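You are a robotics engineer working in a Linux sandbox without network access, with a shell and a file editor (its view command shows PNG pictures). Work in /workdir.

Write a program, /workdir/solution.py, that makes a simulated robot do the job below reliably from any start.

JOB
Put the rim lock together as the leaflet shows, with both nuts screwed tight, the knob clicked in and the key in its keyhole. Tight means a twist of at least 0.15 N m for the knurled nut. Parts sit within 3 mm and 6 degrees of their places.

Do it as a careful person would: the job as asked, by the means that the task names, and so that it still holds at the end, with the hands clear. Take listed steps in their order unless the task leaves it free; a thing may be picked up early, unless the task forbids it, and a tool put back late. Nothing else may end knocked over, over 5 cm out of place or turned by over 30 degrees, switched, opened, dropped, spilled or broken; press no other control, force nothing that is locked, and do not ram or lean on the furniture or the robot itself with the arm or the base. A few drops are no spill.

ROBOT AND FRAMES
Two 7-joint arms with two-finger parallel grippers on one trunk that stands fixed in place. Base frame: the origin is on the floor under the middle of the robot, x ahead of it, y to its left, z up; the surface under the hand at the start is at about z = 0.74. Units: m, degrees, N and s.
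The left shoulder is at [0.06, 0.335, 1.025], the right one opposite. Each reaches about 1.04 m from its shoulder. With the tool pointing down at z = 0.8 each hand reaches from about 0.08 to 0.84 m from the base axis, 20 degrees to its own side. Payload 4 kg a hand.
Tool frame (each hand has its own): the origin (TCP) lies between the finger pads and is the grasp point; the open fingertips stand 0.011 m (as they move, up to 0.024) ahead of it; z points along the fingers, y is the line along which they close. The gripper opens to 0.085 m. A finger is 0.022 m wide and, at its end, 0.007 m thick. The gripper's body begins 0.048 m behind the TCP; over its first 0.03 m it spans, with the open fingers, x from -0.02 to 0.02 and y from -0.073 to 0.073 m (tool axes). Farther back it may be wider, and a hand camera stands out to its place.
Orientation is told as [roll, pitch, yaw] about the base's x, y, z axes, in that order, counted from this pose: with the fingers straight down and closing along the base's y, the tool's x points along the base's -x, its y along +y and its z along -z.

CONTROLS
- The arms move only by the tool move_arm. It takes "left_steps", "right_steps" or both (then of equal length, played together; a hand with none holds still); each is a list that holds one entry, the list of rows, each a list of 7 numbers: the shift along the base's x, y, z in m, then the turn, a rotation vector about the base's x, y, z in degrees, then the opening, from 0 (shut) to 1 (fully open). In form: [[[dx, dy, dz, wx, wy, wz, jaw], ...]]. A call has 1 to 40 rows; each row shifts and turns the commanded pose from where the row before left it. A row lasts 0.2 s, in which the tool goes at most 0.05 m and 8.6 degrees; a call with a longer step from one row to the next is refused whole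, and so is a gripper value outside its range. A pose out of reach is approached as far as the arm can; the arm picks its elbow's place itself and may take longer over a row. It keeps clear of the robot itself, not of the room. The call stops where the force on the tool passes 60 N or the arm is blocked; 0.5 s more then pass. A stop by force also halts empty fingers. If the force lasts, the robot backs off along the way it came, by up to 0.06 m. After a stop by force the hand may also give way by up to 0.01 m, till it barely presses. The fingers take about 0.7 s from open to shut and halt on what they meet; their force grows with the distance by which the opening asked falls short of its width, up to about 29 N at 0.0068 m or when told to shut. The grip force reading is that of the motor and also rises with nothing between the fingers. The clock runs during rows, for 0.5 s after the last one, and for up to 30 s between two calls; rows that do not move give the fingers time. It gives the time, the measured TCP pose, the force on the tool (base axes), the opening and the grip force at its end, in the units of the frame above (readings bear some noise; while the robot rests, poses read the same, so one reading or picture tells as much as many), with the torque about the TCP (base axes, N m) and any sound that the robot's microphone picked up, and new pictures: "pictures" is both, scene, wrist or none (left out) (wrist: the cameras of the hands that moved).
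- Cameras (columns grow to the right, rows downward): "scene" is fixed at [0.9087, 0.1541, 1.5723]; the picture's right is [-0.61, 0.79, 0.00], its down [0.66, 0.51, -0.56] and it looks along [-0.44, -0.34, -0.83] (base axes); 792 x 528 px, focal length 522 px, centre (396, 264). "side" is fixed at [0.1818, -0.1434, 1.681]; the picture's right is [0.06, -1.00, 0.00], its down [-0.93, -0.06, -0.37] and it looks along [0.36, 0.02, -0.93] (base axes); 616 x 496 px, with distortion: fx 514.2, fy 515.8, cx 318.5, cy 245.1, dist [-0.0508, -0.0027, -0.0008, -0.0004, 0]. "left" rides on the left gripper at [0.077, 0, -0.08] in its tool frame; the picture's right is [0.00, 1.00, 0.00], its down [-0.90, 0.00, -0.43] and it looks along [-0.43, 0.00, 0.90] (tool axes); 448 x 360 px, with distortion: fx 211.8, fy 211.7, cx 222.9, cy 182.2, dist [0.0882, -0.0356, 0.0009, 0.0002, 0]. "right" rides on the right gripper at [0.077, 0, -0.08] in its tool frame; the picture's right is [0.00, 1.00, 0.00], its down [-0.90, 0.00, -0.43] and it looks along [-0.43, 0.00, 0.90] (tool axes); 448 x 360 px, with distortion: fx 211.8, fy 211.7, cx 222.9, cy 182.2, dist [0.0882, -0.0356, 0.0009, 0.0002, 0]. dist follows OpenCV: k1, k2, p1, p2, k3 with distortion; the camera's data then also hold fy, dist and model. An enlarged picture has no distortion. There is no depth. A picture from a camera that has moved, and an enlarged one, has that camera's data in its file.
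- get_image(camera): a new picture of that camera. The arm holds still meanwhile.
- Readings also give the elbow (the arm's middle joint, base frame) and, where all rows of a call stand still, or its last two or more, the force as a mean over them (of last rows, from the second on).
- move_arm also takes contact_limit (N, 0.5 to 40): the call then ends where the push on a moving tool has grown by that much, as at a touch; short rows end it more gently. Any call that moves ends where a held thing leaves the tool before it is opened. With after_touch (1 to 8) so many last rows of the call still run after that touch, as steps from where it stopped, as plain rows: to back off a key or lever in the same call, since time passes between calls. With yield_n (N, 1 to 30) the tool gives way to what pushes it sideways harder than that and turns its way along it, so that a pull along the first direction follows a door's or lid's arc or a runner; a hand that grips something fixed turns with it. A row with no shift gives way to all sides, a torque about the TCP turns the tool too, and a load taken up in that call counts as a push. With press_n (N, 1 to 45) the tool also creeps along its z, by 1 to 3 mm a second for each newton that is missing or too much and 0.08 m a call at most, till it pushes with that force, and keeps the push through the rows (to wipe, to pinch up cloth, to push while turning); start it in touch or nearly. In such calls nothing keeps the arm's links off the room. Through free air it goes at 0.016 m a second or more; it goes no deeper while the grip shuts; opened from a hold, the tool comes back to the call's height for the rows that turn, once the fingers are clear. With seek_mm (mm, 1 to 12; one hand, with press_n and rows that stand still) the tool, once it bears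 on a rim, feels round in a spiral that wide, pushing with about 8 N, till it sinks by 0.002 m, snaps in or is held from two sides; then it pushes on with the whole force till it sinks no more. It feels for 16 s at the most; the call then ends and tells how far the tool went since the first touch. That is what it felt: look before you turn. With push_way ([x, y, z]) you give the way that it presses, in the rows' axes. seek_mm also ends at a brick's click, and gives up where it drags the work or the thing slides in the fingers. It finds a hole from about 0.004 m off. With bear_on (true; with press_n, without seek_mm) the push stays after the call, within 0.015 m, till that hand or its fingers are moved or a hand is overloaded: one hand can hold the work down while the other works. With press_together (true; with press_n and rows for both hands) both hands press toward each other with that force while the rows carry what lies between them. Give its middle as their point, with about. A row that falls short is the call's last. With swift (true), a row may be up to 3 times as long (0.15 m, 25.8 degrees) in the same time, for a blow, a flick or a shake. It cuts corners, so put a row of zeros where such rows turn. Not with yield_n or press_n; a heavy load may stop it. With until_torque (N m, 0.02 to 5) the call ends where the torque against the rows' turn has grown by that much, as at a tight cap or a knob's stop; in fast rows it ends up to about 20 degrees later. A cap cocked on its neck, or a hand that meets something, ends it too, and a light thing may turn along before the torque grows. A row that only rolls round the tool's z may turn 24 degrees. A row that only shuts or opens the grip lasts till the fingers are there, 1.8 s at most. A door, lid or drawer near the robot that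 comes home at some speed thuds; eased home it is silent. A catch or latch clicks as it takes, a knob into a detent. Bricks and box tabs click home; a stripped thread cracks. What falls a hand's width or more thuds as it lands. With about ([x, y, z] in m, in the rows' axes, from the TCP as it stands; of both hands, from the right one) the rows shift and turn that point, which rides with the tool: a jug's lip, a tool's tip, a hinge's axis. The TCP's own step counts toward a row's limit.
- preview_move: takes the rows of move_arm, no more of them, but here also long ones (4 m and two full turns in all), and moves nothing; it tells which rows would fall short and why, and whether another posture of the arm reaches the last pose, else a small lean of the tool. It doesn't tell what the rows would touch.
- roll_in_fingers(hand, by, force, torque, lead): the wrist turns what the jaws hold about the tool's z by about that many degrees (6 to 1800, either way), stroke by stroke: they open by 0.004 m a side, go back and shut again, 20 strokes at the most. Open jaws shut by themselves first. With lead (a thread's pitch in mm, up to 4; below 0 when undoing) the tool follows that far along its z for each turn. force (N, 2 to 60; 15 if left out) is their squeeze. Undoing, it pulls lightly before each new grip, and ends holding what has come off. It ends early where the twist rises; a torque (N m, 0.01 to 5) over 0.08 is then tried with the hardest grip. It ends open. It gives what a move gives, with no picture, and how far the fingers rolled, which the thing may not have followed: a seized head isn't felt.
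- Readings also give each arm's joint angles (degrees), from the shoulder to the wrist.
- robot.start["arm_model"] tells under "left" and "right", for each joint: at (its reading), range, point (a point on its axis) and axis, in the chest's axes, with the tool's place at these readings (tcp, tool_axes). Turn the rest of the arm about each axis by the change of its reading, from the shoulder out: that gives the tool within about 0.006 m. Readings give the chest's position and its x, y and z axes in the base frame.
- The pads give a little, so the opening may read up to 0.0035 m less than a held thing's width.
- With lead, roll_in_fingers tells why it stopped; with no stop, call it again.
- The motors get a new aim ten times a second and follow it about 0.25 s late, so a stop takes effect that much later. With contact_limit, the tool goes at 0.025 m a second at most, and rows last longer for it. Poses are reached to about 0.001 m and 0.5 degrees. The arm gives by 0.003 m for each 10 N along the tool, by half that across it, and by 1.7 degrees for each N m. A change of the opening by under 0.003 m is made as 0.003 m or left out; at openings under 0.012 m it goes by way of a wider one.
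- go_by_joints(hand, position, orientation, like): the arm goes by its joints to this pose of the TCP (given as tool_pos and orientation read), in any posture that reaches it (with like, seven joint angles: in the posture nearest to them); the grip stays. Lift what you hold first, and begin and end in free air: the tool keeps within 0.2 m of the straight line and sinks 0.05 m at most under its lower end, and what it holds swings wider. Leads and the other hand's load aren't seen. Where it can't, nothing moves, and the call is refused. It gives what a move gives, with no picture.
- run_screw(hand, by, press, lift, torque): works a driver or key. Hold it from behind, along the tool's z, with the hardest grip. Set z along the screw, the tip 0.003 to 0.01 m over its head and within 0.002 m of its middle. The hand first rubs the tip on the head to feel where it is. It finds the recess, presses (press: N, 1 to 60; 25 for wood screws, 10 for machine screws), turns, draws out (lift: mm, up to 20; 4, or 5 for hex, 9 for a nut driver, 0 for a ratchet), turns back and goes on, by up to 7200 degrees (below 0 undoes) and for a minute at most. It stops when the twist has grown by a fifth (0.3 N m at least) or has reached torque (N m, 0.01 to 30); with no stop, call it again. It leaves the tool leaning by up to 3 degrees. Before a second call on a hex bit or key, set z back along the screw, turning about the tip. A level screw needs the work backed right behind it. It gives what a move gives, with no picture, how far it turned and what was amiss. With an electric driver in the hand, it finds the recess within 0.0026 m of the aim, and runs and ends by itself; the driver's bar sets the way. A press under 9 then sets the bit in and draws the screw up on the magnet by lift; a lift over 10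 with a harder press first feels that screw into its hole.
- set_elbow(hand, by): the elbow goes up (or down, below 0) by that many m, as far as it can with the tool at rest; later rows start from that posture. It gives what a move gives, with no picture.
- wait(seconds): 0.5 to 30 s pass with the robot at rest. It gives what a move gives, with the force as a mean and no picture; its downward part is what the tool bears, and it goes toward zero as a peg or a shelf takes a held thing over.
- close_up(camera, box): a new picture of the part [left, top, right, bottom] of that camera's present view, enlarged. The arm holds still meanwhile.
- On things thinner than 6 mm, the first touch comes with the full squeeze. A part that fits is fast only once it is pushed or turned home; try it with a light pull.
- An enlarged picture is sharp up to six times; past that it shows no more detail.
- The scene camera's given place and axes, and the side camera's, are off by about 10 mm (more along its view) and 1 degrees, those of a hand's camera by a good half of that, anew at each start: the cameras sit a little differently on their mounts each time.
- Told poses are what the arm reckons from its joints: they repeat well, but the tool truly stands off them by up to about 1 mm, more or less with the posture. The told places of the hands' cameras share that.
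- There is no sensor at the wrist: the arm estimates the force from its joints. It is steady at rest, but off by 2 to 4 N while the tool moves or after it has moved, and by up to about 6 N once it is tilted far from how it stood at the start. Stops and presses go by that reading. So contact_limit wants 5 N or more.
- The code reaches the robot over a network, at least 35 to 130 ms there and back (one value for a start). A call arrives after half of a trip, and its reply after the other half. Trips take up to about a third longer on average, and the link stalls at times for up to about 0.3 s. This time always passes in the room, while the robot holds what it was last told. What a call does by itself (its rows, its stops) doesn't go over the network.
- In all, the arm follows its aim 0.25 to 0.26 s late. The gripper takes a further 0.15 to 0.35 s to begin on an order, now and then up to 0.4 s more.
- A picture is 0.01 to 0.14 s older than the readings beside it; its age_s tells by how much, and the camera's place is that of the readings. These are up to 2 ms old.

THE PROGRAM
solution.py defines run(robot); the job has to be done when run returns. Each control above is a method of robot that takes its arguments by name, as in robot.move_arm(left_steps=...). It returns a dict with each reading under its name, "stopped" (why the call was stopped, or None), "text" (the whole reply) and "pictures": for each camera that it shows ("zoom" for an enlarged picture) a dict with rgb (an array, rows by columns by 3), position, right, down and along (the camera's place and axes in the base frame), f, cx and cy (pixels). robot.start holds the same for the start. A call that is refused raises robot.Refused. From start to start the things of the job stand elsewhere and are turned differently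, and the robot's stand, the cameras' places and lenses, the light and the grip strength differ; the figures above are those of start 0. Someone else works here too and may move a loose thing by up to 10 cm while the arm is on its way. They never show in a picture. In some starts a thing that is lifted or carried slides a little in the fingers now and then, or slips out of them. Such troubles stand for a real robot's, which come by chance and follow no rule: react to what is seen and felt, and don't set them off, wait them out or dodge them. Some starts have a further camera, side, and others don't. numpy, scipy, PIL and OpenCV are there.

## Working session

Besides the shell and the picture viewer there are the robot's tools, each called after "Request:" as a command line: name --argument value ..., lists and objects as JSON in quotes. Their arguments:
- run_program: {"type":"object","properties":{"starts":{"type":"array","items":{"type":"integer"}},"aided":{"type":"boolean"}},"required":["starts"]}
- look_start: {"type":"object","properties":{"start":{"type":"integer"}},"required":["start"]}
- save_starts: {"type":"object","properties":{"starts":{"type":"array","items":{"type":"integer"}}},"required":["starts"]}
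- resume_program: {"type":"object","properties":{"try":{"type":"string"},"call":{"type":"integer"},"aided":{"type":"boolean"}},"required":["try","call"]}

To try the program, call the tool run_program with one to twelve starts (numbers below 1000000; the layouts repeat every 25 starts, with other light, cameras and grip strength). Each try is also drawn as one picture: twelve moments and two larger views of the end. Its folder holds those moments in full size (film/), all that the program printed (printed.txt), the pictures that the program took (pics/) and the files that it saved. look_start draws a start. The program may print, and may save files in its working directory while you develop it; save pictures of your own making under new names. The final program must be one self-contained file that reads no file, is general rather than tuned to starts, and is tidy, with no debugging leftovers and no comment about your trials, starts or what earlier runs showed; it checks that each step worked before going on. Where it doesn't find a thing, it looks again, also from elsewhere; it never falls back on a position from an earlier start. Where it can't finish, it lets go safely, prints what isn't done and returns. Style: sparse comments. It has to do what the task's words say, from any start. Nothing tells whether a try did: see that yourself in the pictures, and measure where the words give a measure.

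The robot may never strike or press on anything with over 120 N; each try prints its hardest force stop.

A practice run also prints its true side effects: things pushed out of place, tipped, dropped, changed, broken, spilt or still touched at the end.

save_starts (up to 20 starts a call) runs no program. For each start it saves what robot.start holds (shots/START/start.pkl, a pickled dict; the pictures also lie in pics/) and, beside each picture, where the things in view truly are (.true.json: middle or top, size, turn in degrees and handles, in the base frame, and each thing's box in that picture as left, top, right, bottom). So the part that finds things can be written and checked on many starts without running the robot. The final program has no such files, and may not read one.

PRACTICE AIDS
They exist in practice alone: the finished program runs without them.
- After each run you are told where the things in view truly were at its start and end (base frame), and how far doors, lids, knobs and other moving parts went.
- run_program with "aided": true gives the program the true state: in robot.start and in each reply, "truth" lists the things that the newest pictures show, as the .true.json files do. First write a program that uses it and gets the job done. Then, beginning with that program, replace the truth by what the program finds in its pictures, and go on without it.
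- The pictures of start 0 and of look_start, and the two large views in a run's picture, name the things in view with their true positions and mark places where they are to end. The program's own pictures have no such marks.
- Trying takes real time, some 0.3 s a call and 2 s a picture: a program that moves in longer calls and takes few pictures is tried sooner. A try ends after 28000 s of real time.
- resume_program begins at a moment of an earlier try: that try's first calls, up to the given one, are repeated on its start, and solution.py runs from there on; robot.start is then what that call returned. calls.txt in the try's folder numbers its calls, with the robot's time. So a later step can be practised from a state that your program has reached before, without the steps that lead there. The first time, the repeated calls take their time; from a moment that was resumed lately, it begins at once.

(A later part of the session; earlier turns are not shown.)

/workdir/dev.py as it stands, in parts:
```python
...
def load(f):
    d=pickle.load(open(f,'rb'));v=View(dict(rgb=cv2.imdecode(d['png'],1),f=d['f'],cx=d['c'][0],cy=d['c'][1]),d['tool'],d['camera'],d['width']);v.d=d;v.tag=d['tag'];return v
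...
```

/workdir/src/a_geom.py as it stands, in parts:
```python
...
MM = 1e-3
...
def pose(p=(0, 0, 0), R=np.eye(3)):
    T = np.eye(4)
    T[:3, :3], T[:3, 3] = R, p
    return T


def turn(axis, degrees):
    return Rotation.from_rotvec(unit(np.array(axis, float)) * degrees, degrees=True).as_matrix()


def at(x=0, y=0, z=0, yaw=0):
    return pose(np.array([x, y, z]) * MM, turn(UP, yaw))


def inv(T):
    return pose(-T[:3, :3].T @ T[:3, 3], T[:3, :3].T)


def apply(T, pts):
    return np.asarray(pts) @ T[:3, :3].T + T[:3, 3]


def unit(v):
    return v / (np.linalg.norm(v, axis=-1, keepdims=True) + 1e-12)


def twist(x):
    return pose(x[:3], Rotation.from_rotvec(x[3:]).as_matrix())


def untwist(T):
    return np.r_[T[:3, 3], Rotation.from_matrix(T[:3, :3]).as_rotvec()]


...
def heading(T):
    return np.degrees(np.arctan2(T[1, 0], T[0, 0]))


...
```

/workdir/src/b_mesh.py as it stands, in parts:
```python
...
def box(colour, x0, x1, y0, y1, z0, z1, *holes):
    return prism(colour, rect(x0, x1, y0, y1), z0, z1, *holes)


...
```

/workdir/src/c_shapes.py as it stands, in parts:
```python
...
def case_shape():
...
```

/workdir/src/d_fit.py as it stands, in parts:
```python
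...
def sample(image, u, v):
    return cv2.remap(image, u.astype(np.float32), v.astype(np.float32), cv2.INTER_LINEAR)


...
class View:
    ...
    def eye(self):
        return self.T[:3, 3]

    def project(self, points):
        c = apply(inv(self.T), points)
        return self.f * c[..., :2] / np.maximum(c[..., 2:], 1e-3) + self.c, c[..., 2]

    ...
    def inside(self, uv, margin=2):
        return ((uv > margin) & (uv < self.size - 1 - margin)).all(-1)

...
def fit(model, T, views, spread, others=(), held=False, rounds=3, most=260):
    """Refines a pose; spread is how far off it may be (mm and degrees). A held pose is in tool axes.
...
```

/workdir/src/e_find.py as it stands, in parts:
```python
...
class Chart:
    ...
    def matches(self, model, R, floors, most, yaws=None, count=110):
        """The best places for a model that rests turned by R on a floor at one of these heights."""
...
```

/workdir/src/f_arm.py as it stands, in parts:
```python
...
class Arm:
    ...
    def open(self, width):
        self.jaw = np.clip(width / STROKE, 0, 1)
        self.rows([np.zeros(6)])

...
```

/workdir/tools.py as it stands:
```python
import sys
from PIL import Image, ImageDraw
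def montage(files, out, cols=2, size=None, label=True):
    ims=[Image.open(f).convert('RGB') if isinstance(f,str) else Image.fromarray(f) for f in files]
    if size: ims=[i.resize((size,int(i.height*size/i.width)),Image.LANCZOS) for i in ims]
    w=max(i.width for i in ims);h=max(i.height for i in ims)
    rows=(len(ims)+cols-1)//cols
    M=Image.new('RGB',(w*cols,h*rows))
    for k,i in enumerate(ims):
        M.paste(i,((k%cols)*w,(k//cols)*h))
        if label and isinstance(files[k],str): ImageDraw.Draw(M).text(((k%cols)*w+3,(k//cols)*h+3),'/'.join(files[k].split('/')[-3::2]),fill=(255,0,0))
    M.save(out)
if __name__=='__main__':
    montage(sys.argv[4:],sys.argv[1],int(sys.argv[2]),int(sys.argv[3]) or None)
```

View /workdir/tmp/m0.png

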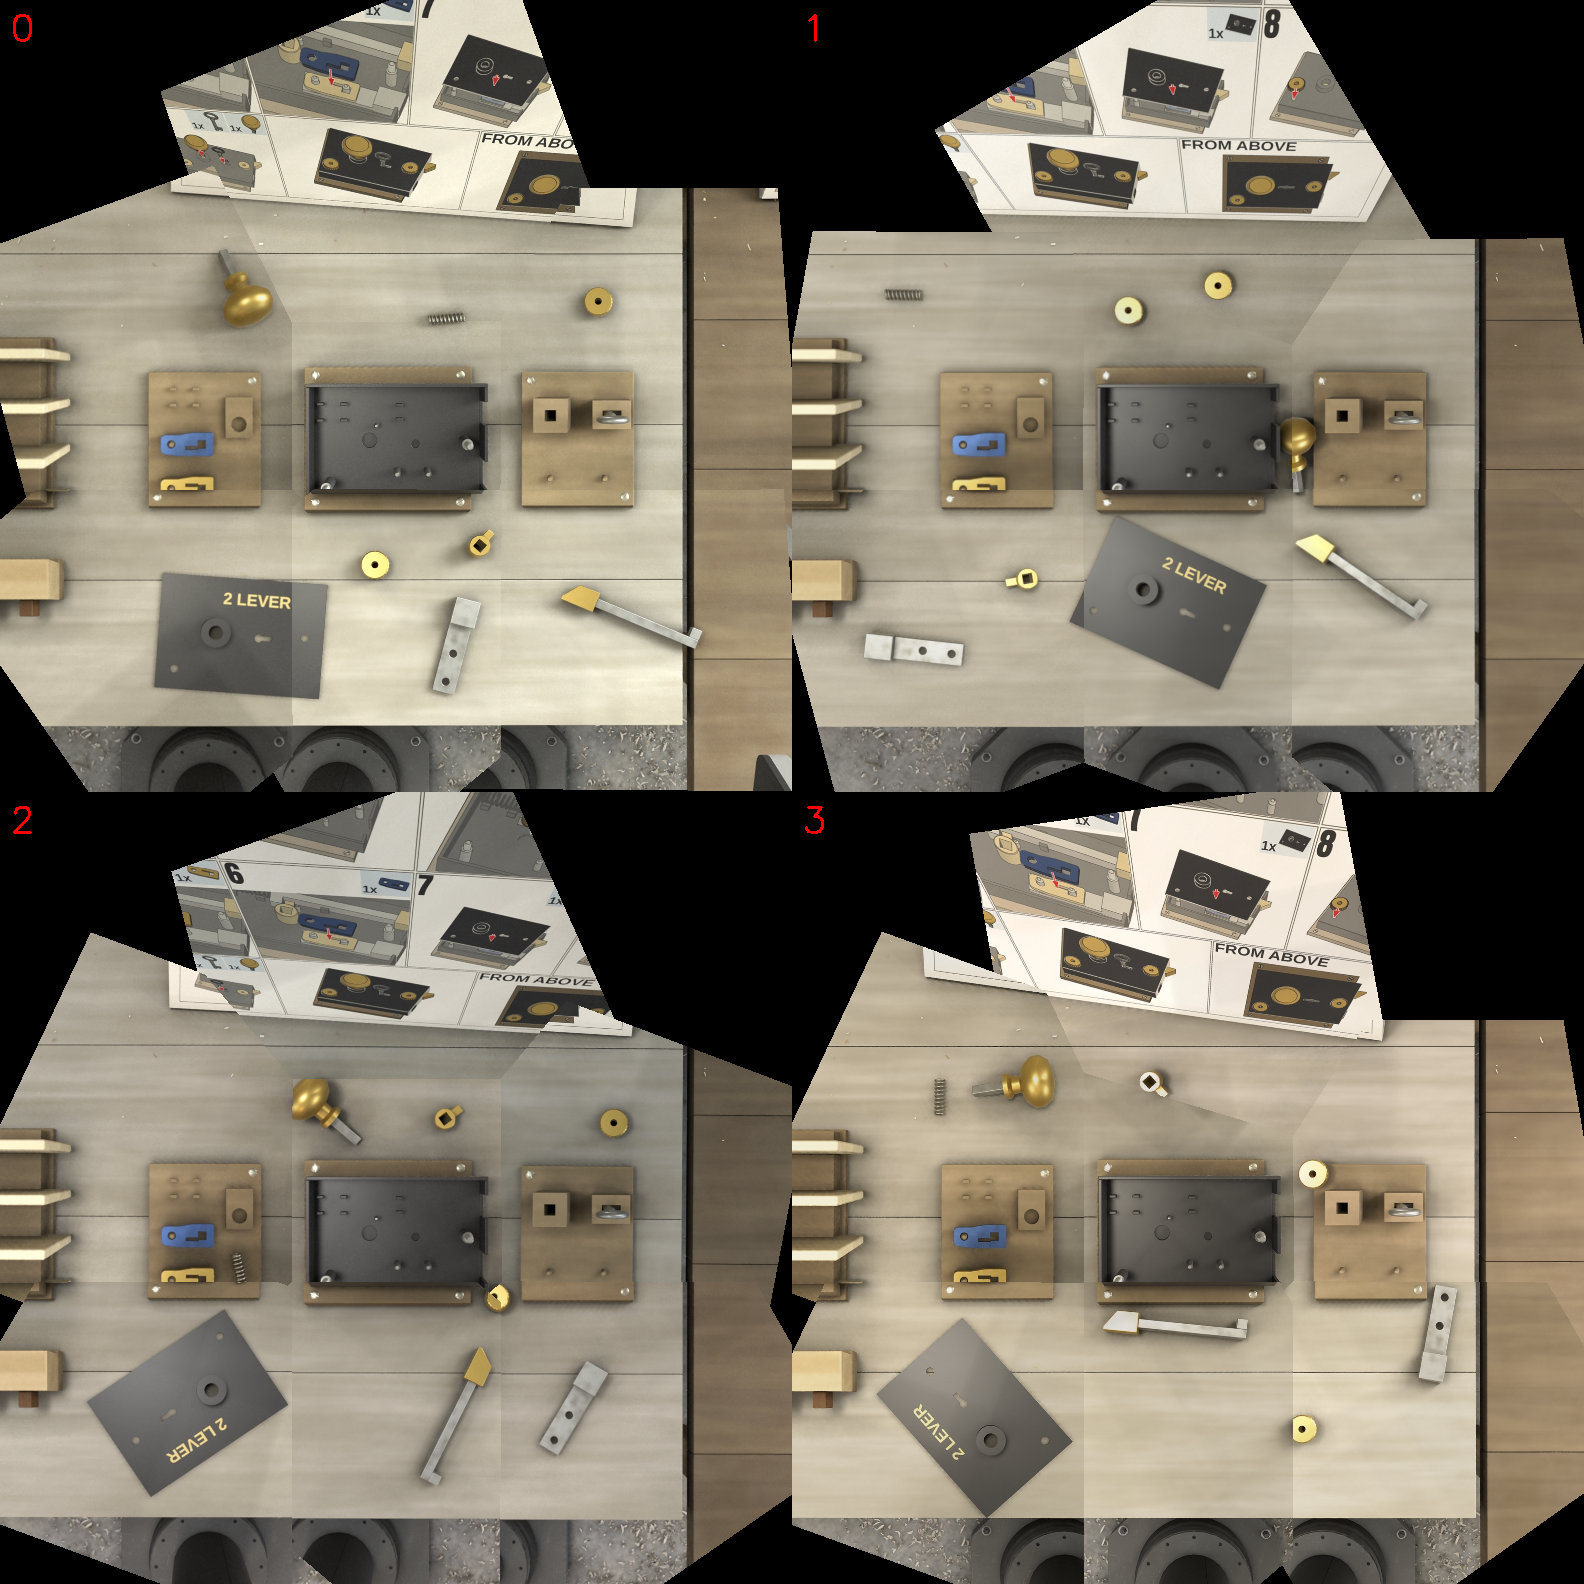

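View /workdir/tmp/m1.png

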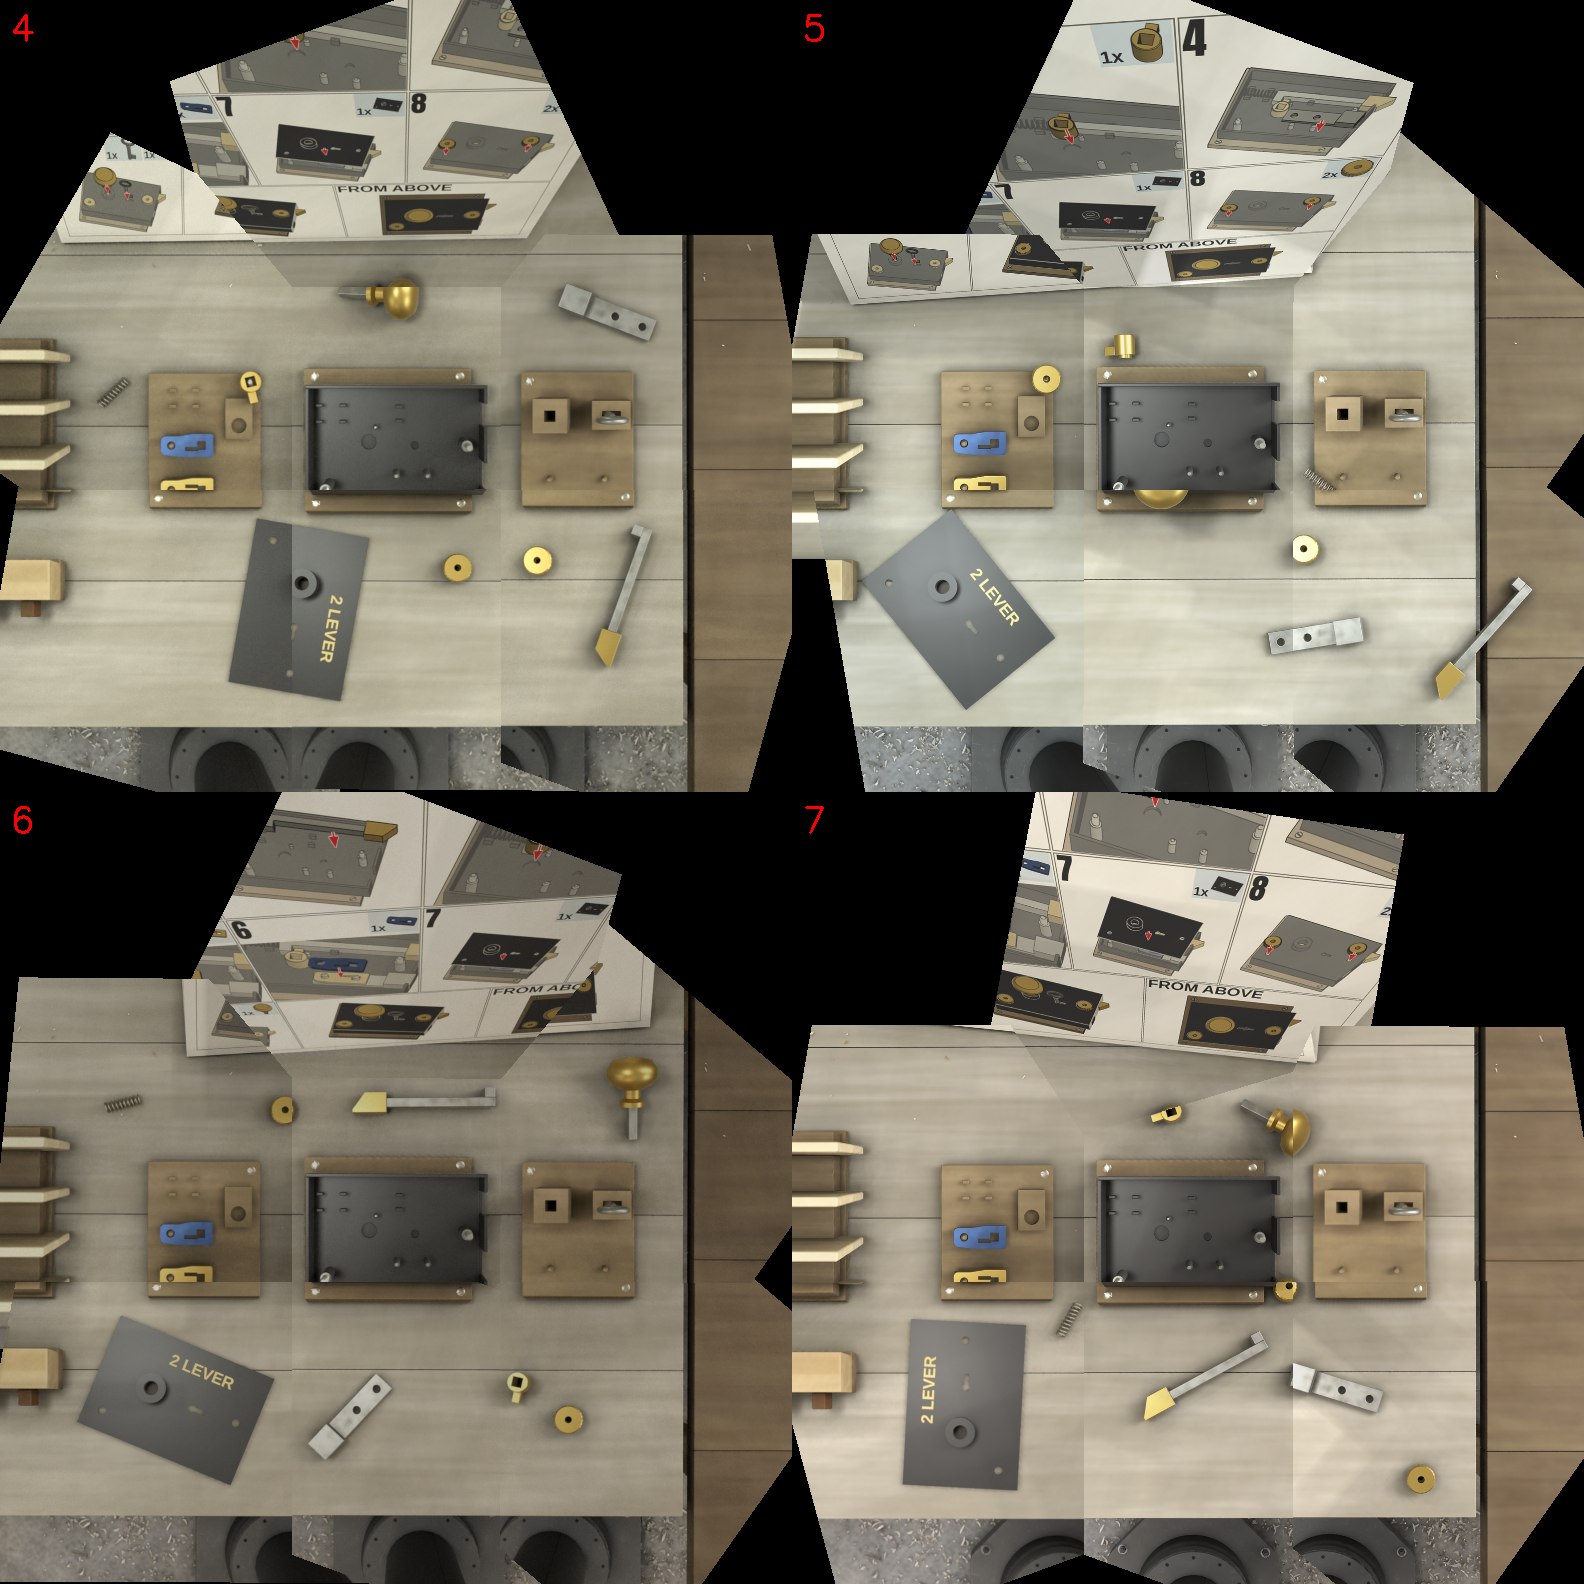

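View /workdir/tmp/m2.png

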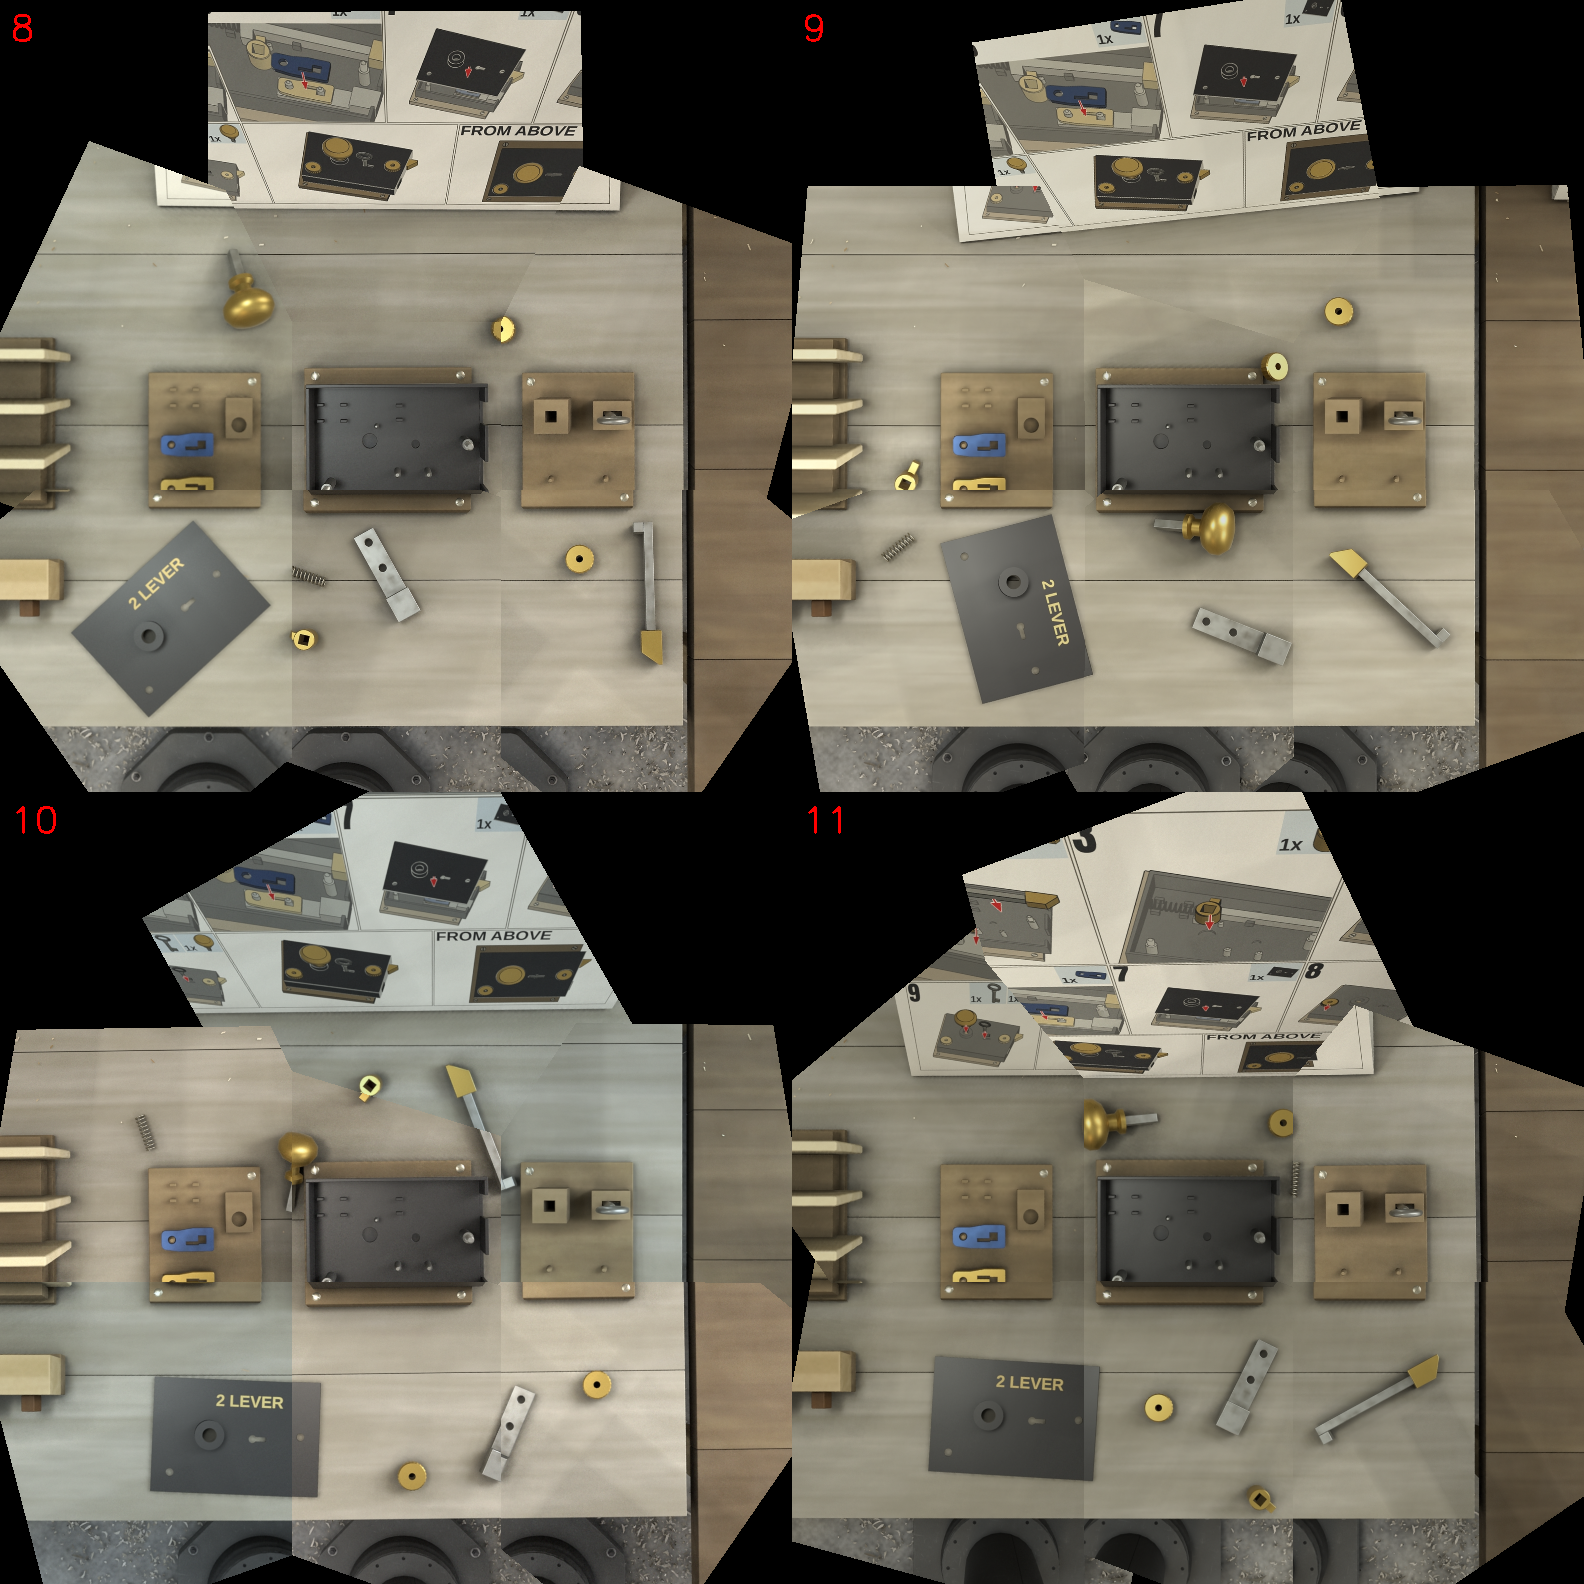

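```bash
cd /workdir; cat >> dev.py <<'E'
def survey(s):
    r='010_start8' if s==8 else f'011_start{s}'
    V=[load(f) for f in sorted(glob.glob(f'/workdir/runs/{r}/v*.pkl')) if pickle.load(open(f,'rb'))['tag'][0]=='survey']
    return V,V[0].d['case']
def save(name,im):cv2.imwrite(f'/workdir/tmp/{name}.png',np.ascontiguousarray(im[...,::-1]))
E
cat > tmp/t.py <<'E'
from dev import *
V,C=survey(11)
# slope by photo-consistency
def rect_(v,F,box,s=2):
    U,W=np.meshgrid(np.arange(box[0],box[1],1/s),np.arange(box[3],box[2],-1/s))
    uv,_=v.project(apply(F,np.dstack([U,W,0*U])*MM));return sample(v.rgb,uv[...,0],uv[...,1]),v.inside(uv)
res=[]
for sl in np.arange(54,76,1):
  for v0 in np.arange(138,147,1):
    F=C@at(0,v0,0)@pose(R=turn([1,0,0],sl))
    a,ma=rect_(V[2],F,(-100,100,5,120),1);b,mb=rect_(V[6],F,(-100,100,5,120),1)
    m=ma&mb;res.append((np.corrcoef(a[m].mean(1),b[m].mean(1))[0,1],sl,v0,m.sum()))
print(sorted(res)[::-1][:6])
_,sl,v0,_=max(res)
F=C@at(0,v0,0)@pose(R=turn([1,0,0],sl))
ims=[]
for k in (1,2,5,6):
    im,m=rect_(V[k],F,(-270,190,-20,200),3);ims.append((im,m))
im=np.zeros_like(ims[0][0])
for a,m in ims:im[m]=a[m]
for u in range(-260,190,20):cv2.line(im,((u+270)*3,0),((u+270)*3,12),(255,0,0));cv2.putText(im,str(u),((u+270)*3-10,25),0,.4,(255,0,0))
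for v in range(-20,200,10):cv2.line(im,(0,(200-v)*3),(12,(200-v)*3),(255,0,0));cv2.putText(im,str(v),(14,(200-v)*3+4),0,.4,(255,0,0))
save('m',im)
E
./py tmp/t.py; cat shots/11/pics/000_scene.true.json | head -60
```

```text
[(np.float64(0.9132622158583902), np.int64(60), np.int64(138), np.int64(19336)), (np.float64(0.9120441509944942), np.int64(61), np.int64(140), np.int64(19182)), (np.float64(0.9117358612510135), np.int64(61), np.int64(139), np.int64(19333)), (np.float64(0.9103595839953761), np.int64(62), np.int64(141), np.int64(19183)), (np.float64(0.9028615232262969), np.int64(60), np.int64(139), np.int64(19181)), (np.float64(0.8975643838987539), np.int64(62), np.int64(140), np.int64(19337))]
{"time_s": 0.0, "things": [{"name": "latch bolt", "centre": [0.405, -0.315, 0.747], "size": [0.126, 0.022, 0.014], "yaw": -61.0, "tilt": 0, "foot_top_z": [0.74, 0.754], "box": [454, 232, 478, 298]}, {"name": "latch spring", "centre": [0.607, -0.236, 0.745], "size": [0.033, 0.01, 0.01], "yaw": 175.0, "tilt": 0, "foot_top_z": [0.74, 0.75], "box": [330, 219, 346, 231]}, {"name": "follower", "centre": [0.317, -0.205, 0.75], "size": [0.017, 0.027, 0.02], "yaw": 140.0, "tilt": 0, "foot_top_z": [0.74, 0.76], "box": [454, 327, 475, 345]}, {"name": "dead bolt", "centre": [0.417, -0.192, 0.747], "size": [0.086, 0.022, 0.014], "yaw": 154.0, "tilt": 0, "foot_top_z": [0.74, 0.754], "box": [388, 282, 423, 331]}, {"name": "brass lever", "centre": [0.519, 0.051, 0.759], "size": [0.045, 0.019, 0.004], "yaw": -90.0, "tilt": 0, "foot_top_z": [0.757, 0.761], "box": [203, 342, 238, 370]}, {"name": "blued lever", "centre": [0.557, 0.051, 0.759], "size": [0.045, 0.019, 0.004], "yaw": -90.0, "tilt": 0, "foot_top_z": [0.757, 0.761], "box": [186, 326, 221, 353]}, {"name": "lock cover", "centre": [0.388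, 0.018, 0.747], "size": [0.15, 0.104, 0.014], "yaw": -93.0, "tilt": 0, "foot_top_z": [0.74, 0.754], "box": [232, 352, 377, 474]}, {"name": "door key", "centre": [0.583, -0.333, 0.784], "size": [0.025, 0.006, 0.071], "yaw": -90.0, "tilt": 4, "foot_top_z": [0.747, 0.82], "box": [386, 167, 398, 195]}, {"name": "knurled nut", "centre": [0.398, -0.114, 0.746], "size": [0.025, 0.025, 0.013], "yaw": 87.0, "tilt": 0, "foot_top_z": [0.74, 0.753], "box": [365, 333, 384, 350]}, {"name": "knurled nut", "centre": [0.655, -0.223, 0.746], "size": [0.025, 0.025, 0.013], "yaw": 73.0, "tilt": 0, "foot_top_z": [0.74, 0.753], "box": [302, 208, 319, 222]}, {"name": "door knob", "centre": [0.656, -0.077, 0.755], "size": [0.044, 0.044, 0.072], "yaw": -82.0, "tilt": 71, "foot_top_z": [0.722, 0.787], "box": [211, 247, 255, 277]}, {"name": "door board", "centre": [0.552, 0.22, 0.781], "size": [0.132, 0.008, 0.066], "yaw": -90.0, "tilt": 0, "foot_top_z": [0.748, 0.814]}, {"name": "door board", "centre": [0.512, 0.22, 0.781], "size": [0.132, 0.008, 0.066], "yaw": -90.0, "tilt": 0, "foot_top_z": [0.748, 0.814], "box": [138, 381, 156, 415]}, {"name": "door board", "centre": [0.592, 0.22, 0.781], "size": [0.132, 0.008, 0.066], "yaw": -90.0, "tilt": 0, "foot_top_z": [0.748, 0.814], "box": [102, 343, 113, 355]}, {"name": "door board", "centre": [0.632, 0.22, 0.781], "size": [0.132, 0.008, 0.066], "yaw": -90.0, "tilt": 0, "foot_top_z": [0.748, 0.814], "box": [83, 326, 99, 343]}, {"name": "oak peg", "centre": [0.42, 0.183, 0.767], "size": [0.012, 0.012, 0.044], "yaw": -90.0, "tilt": 90, "foot_top_z": [0.76, 0.774], "box": [173, 467, 191, 485]}]}
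```

View /workdir/tmp/m.png

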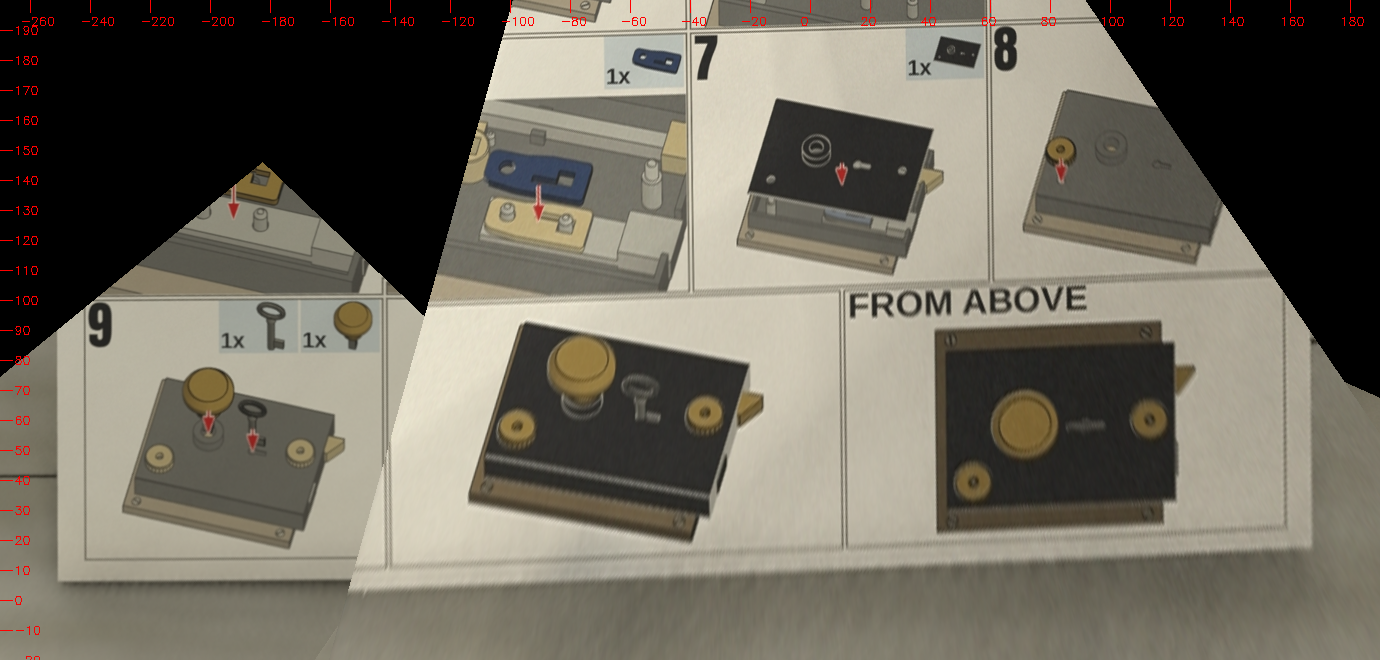

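```bash
cd /workdir; cat > tmp/t.py <<'E'
from dev import *
model=case_shape();corners=np.array(list(itertools.product(*zip(model.lo,model.hi))))
out={}
for s in range(12):
    r='010_start8' if s==8 else f'011_start{s}'
    A=[load(f) for f in sorted(glob.glob(f'runs/{r}/v*.pkl'))]
    C=A[-1].d['case'];obs=[]
    cams={v.tag[1]:v.d['camera'] for v in A if v.tag[0]=='cal'}
    sv=[v for v in A if v.tag[0]=='survey']
    for v in A:
        if v.tag[0]=='cal':side=v.tag[1]
        else:
            u=apply(inv(C),v.eye)
            side=None
        near=C[:3,3]+np.array([[-.12],[.12]])
        if v.inside(v.project(apply(C,corners))[0]).mean()<.7:continue
        m=Chart([v],*near,MM).matches(model,np.eye(3),C[2,3]+np.arange(-16,17,4)*MM,1,heading(C)+np.arange(-2,3),220)
        T,sc=fit(model,m[0][1],[v],(1.5,1.5,3,.8,.8,.7),rounds=4,most=500)
        if sc>.45:obs.append((side,v.tool,v.d['camera'],apply(inv(v.T)@T,corners),sc))
    out[s]=(C,cams,obs)
pickle.dump(out,open('data/cal.pkl','wb'))
E
time ./py tmp/t.py
cat > tmp/t2.py <<'E'
from dev import *
model=case_shape();corners=np.array(list(itertools.product(*zip(model.lo,model.hi))))
out=pickle.load(open('data/cal.pkl','rb'))
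for s,(C,cams,obs) in out.items():
    S=['left','right']
    sv=[o for o in obs if o[0] is None]
    def run(obs,sides,ff=False):
        def mis(x):
            e=[x[:3]/[4e-3,4e-3,1e-2],x[3:6]/.012,x[6:9]/[4e-3,4e-3,1e-2],x[9:12]/.012,((C@twist(x[12:18]))[2,3]-.74)/MM,(C@twist(x[12:18]))[2,:2]/.001,x[18:]/(.02 if ff else 1e-6)]
            for o,k in zip(obs,sides):
                pts=o[3]*[1,1,1+x[18+k]]
                er=apply(inv(o[1]@cams[S[k]]@twist(x[6*k:6*k+6]))@C@twist(x[12:18]),corners)-pts
                er-=.6*unit(pts)*(er*unit(pts)).sum(1,keepdims=True);e.append(er.ravel()/.6e-3)
            return np.hstack(e)
        return least_squares(mis,np.zeros(20),loss='soft_l1',x_scale=1e-3)
    cal=[o for o in obs if o[0]];ks=[S.index(o[0]) for o in cal]
    b=run(cal,ks);T=C@twist(b.x[12:18])
    ks2=[int(np.argmin([np.abs(untwist(inv(cams[S[k]]@twist(b.x[6*k:6*k+6]))@o[2])[:3]).sum() for k in (0,1)])) for o in sv]
    print(s,len(cal),len(sv),ks2)
    for nm,bb in (('cal',b),('all',run(cal+sv,ks+ks2)),('f',run(cal+sv,ks+ks2,True))):
        T=C@twist(bb.x[12:18]);print('  ',nm,T[:3,3]*1e3,'%.2f'%heading(T),'roll',bb.x[[5,11]]*57.3,'z',bb.x[[2,8]]*1e3,'f',bb.x[18:]*100,bb.fun[17:].reshape(-1,24).std(1).round(2))
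E
./py tmp/t2.py
```

```text
0 4 1 [0]
   cal [ 606.684 -139.962  739.445] -89.85 roll [0.194 0.207] z [-2.014 -3.041] f [-0. -0.] [0.19 0.17 0.13 0.14]
   all [ 606.537 -139.973  737.861] -90.35 roll [0.547 0.633] z [-0.176 -1.616] f [-0. -0.] [0.21 0.19 0.29 0.56 0.84]
   f [ 606.537 -139.971  737.888] -90.36 roll [0.549 0.636] z [ 0.14  -1.294] f [-0.111 -0.124] [0.21 0.19 0.29 0.56 0.83]
1 8 1 [0]
   cal [656.811   9.823 739.885] -90.02 roll [ 0.266 -0.134] z [7.125 1.038] f [-0. -0.] [0.41 0.34 0.11 0.47 0.12 0.31 0.18 0.22]
   all [656.825   9.834 739.884] -89.99 roll [ 0.249 -0.163] z [7.063 1.051] f [-0. -0.] [0.41 0.33 0.12 0.44 0.13 0.32 0.18 0.24 0.26]
   f [656.837   9.845 739.918] -89.98 roll [ 0.246 -0.167] z [7.876 1.471] f [-0.309 -0.177] [0.41 0.36 0.14 0.45 0.14 0.28 0.17 0.24 0.24]
2 7 1 [0]
   cal [ 557.538 -139.933  740.09 ] -89.68 roll [-0.152 -0.276] z [ 9.529 16.033] f [ 0. -0.] [0.34 0.53 0.31 0.2  0.23 0.6  0.47]
   all [ 557.592 -139.982  740.168] -89.67 roll [-0.114 -0.288] z [ 9.344 16.003] f [ 0. -0.] [0.39 0.59 0.33 0.2  0.23 0.56 0.42 0.15]
   f [ 557.616 -140.     740.216] -89.66 roll [-0.123 -0.306] z [ 9.298 17.104] f [ 0.012 -0.497] [0.37 0.57 0.32 0.19 0.3  0.53 0.39 0.14]
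3 3 1 [0]
   cal [607.281   9.141 739.867] -90.48 roll [0.3   0.084] z [ -1.809 -11.484] f [ 0. -0.] [0.09 0.14 0.02]
   all [607.302   9.109 739.548] -90.31 roll [ 0.182 -0.058] z [ -1.372 -11.198] f [ 0. -0.] [0.16 0.18 0.01 0.16]
   f [607.302   9.115 739.515] -90.31 roll [ 0.184 -0.055] z [ -2.168 -10.388] f [ 0.271 -0.268] [0.16 0.16 0.05 0.15]
4 6 1 [0]
   cal [557.067 -89.7   739.844] -90.04 roll [0.294 0.077] z [-3.568  7.083] f [-0.  0.] [0.29 0.27 0.23 0.22 0.18 0.32]
   all [556.956 -89.663 739.855] -89.99 roll [0.217 0.017] z [-3.663  7.075] f [-0.  0.] [0.28 0.24 0.28 0.25 0.16 0.4  0.22]
   f [556.968 -89.663 739.875] -89.99 roll [0.222 0.024] z [-2.705  6.778] f [-0.341  0.113] [0.3  0.24 0.26 0.24 0.19 0.36 0.21]
5 5 1 [0]
   cal [556.645  11.029 740.526] -89.85 roll [-0.143  0.201] z [ -4.699 -10.923] f [ 0. -0.] [0.39 0.39 0.41 0.26 0.83]
   all [557.019  10.753 740.059] -89.91 roll [-0.116  0.241] z [ -4.081 -10.637] f [ 0. -0.] [0.45 0.15 0.75 0.07 0.91 0.39]
   f [557.009  10.765 740.051] -89.91 roll [-0.116  0.241] z [ -5.062 -10.415] f [ 0.327 -0.072] [0.45 0.15 0.76 0.07 0.9  0.38]
6 2 1 [0]
   cal [557.452  60.186 739.985] -89.75 roll [ 0.022 -0.   ] z [-2.284  0.   ] f [0. 0.] [0.11 0.07]
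   all [558.105  59.703 738.686] -89.78 roll [-0.001 -0.   ] z [-0.86 -0.  ] f [ 0. -0.] [0.16 0.25 0.17]
   f [558.099  59.71  738.675] -89.79 roll [0.004 0.   ] z [-1.365  0.   ] f [0.169 0.   ] [0.16 0.25 0.18]
7 8 1 [0]
   cal [657.23   10.183 739.642] -90.09 roll [0.3   0.235] z [-1.909 13.354] f [-0. -0.] [0.32 0.25 0.27 0.34 0.41 0.37 0.32 0.2 ]
   all [657.21   10.185 739.671] -90.10 roll [0.299 0.25 ] z [-1.803 13.331] f [-0. -0.] [0.37 0.29 0.22 0.36 0.41 0.37 0.32 0.18 0.23]
   f [657.217  10.19  739.688] -90.10 roll [0.297 0.247] z [-1.38  13.527] f [-0.152 -0.089] [0.36 0.3  0.2  0.36 0.42 0.35 0.31 0.19 0.26]
8 6 1 [1]
   cal [ 706.982 -140.188  739.481] -89.72 roll [-0.319 -0.187] z [-4.236  1.331] f [-0. -0.] [0.44 0.25 0.42 0.36 0.18 0.25]
   all [ 706.988 -140.22   739.554] -89.81 roll [-0.239 -0.082] z [-4.285  1.235] f [-0. -0.] [0.44 0.28 0.48 0.31 0.18 0.25 0.16]
   f [ 706.987 -140.221  739.581] -89.81 roll [-0.236 -0.079] z [-3.526  1.756] f [-0.279 -0.181] [0.44 0.27 0.48 0.29 0.19 0.25 0.17]
9 7 1 [1]
   cal [657.024 -89.825 739.79 ] -89.89 roll [ 0.158 -0.2  ] z [ 0.607 -0.345] f [-0.  0.] [0.18 0.18 0.24 0.32 0.24 0.44 0.12]
   all [657.01  -89.778 739.854] -89.87 roll [ 0.136 -0.219] z [ 0.569 -0.33 ] f [-0.  0.] [0.19 0.18 0.3  0.33 0.22 0.41 0.12 0.2 ]
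   f [657.014 -89.772 739.861] -89.86 roll [ 0.134 -0.221] z [ 0.877 -0.823] f [-0.13   0.162] [0.19 0.19 0.29 0.31 0.23 0.41 0.13 0.2 ]
10 8 1 [0]
   cal [657.13   10.239 740.035] -90.19 roll [0.544 0.762] z [5.718 2.324] f [-0.  0.] [0.45 0.57 0.36 0.44 0.51 0.23 1.03 0.47]
   all [657.049  10.22  740.132] -90.20 roll [0.525 0.771] z [5.79  2.239] f [-0.  0.] [0.51 0.65 0.35 0.25 0.5  0.23 1.04 0.51 0.2 ]
   f [657.064  10.237 740.171] -90.20 roll [0.526 0.775] z [6.515 1.982] f [-0.294  0.114] [0.52 0.66 0.28 0.27 0.49 0.23 1.   0.53 0.22]
11 4 1 [0]
   cal [ 557.065 -140.169  740.255] -89.27 roll [ 0.117 -0.448] z [ 7.015 16.329] f [0. 0.] [0.27 0.32 0.48 0.05]
   all [ 557.205 -140.126  740.383] -89.29 roll [-0.031 -0.434] z [ 7.164 16.195] f [0. 0.] [0.28 0.37 0.5  0.25 0.36]
   f [ 557.202 -140.124  740.35 ] -89.30 roll [-0.026 -0.433] z [ 6.807 15.426] f [0.123 0.294] [0.28 0.38 0.49 0.26 0.37]
real	0m39.979s
user	0m49.366s
sys	0m1.895s
```

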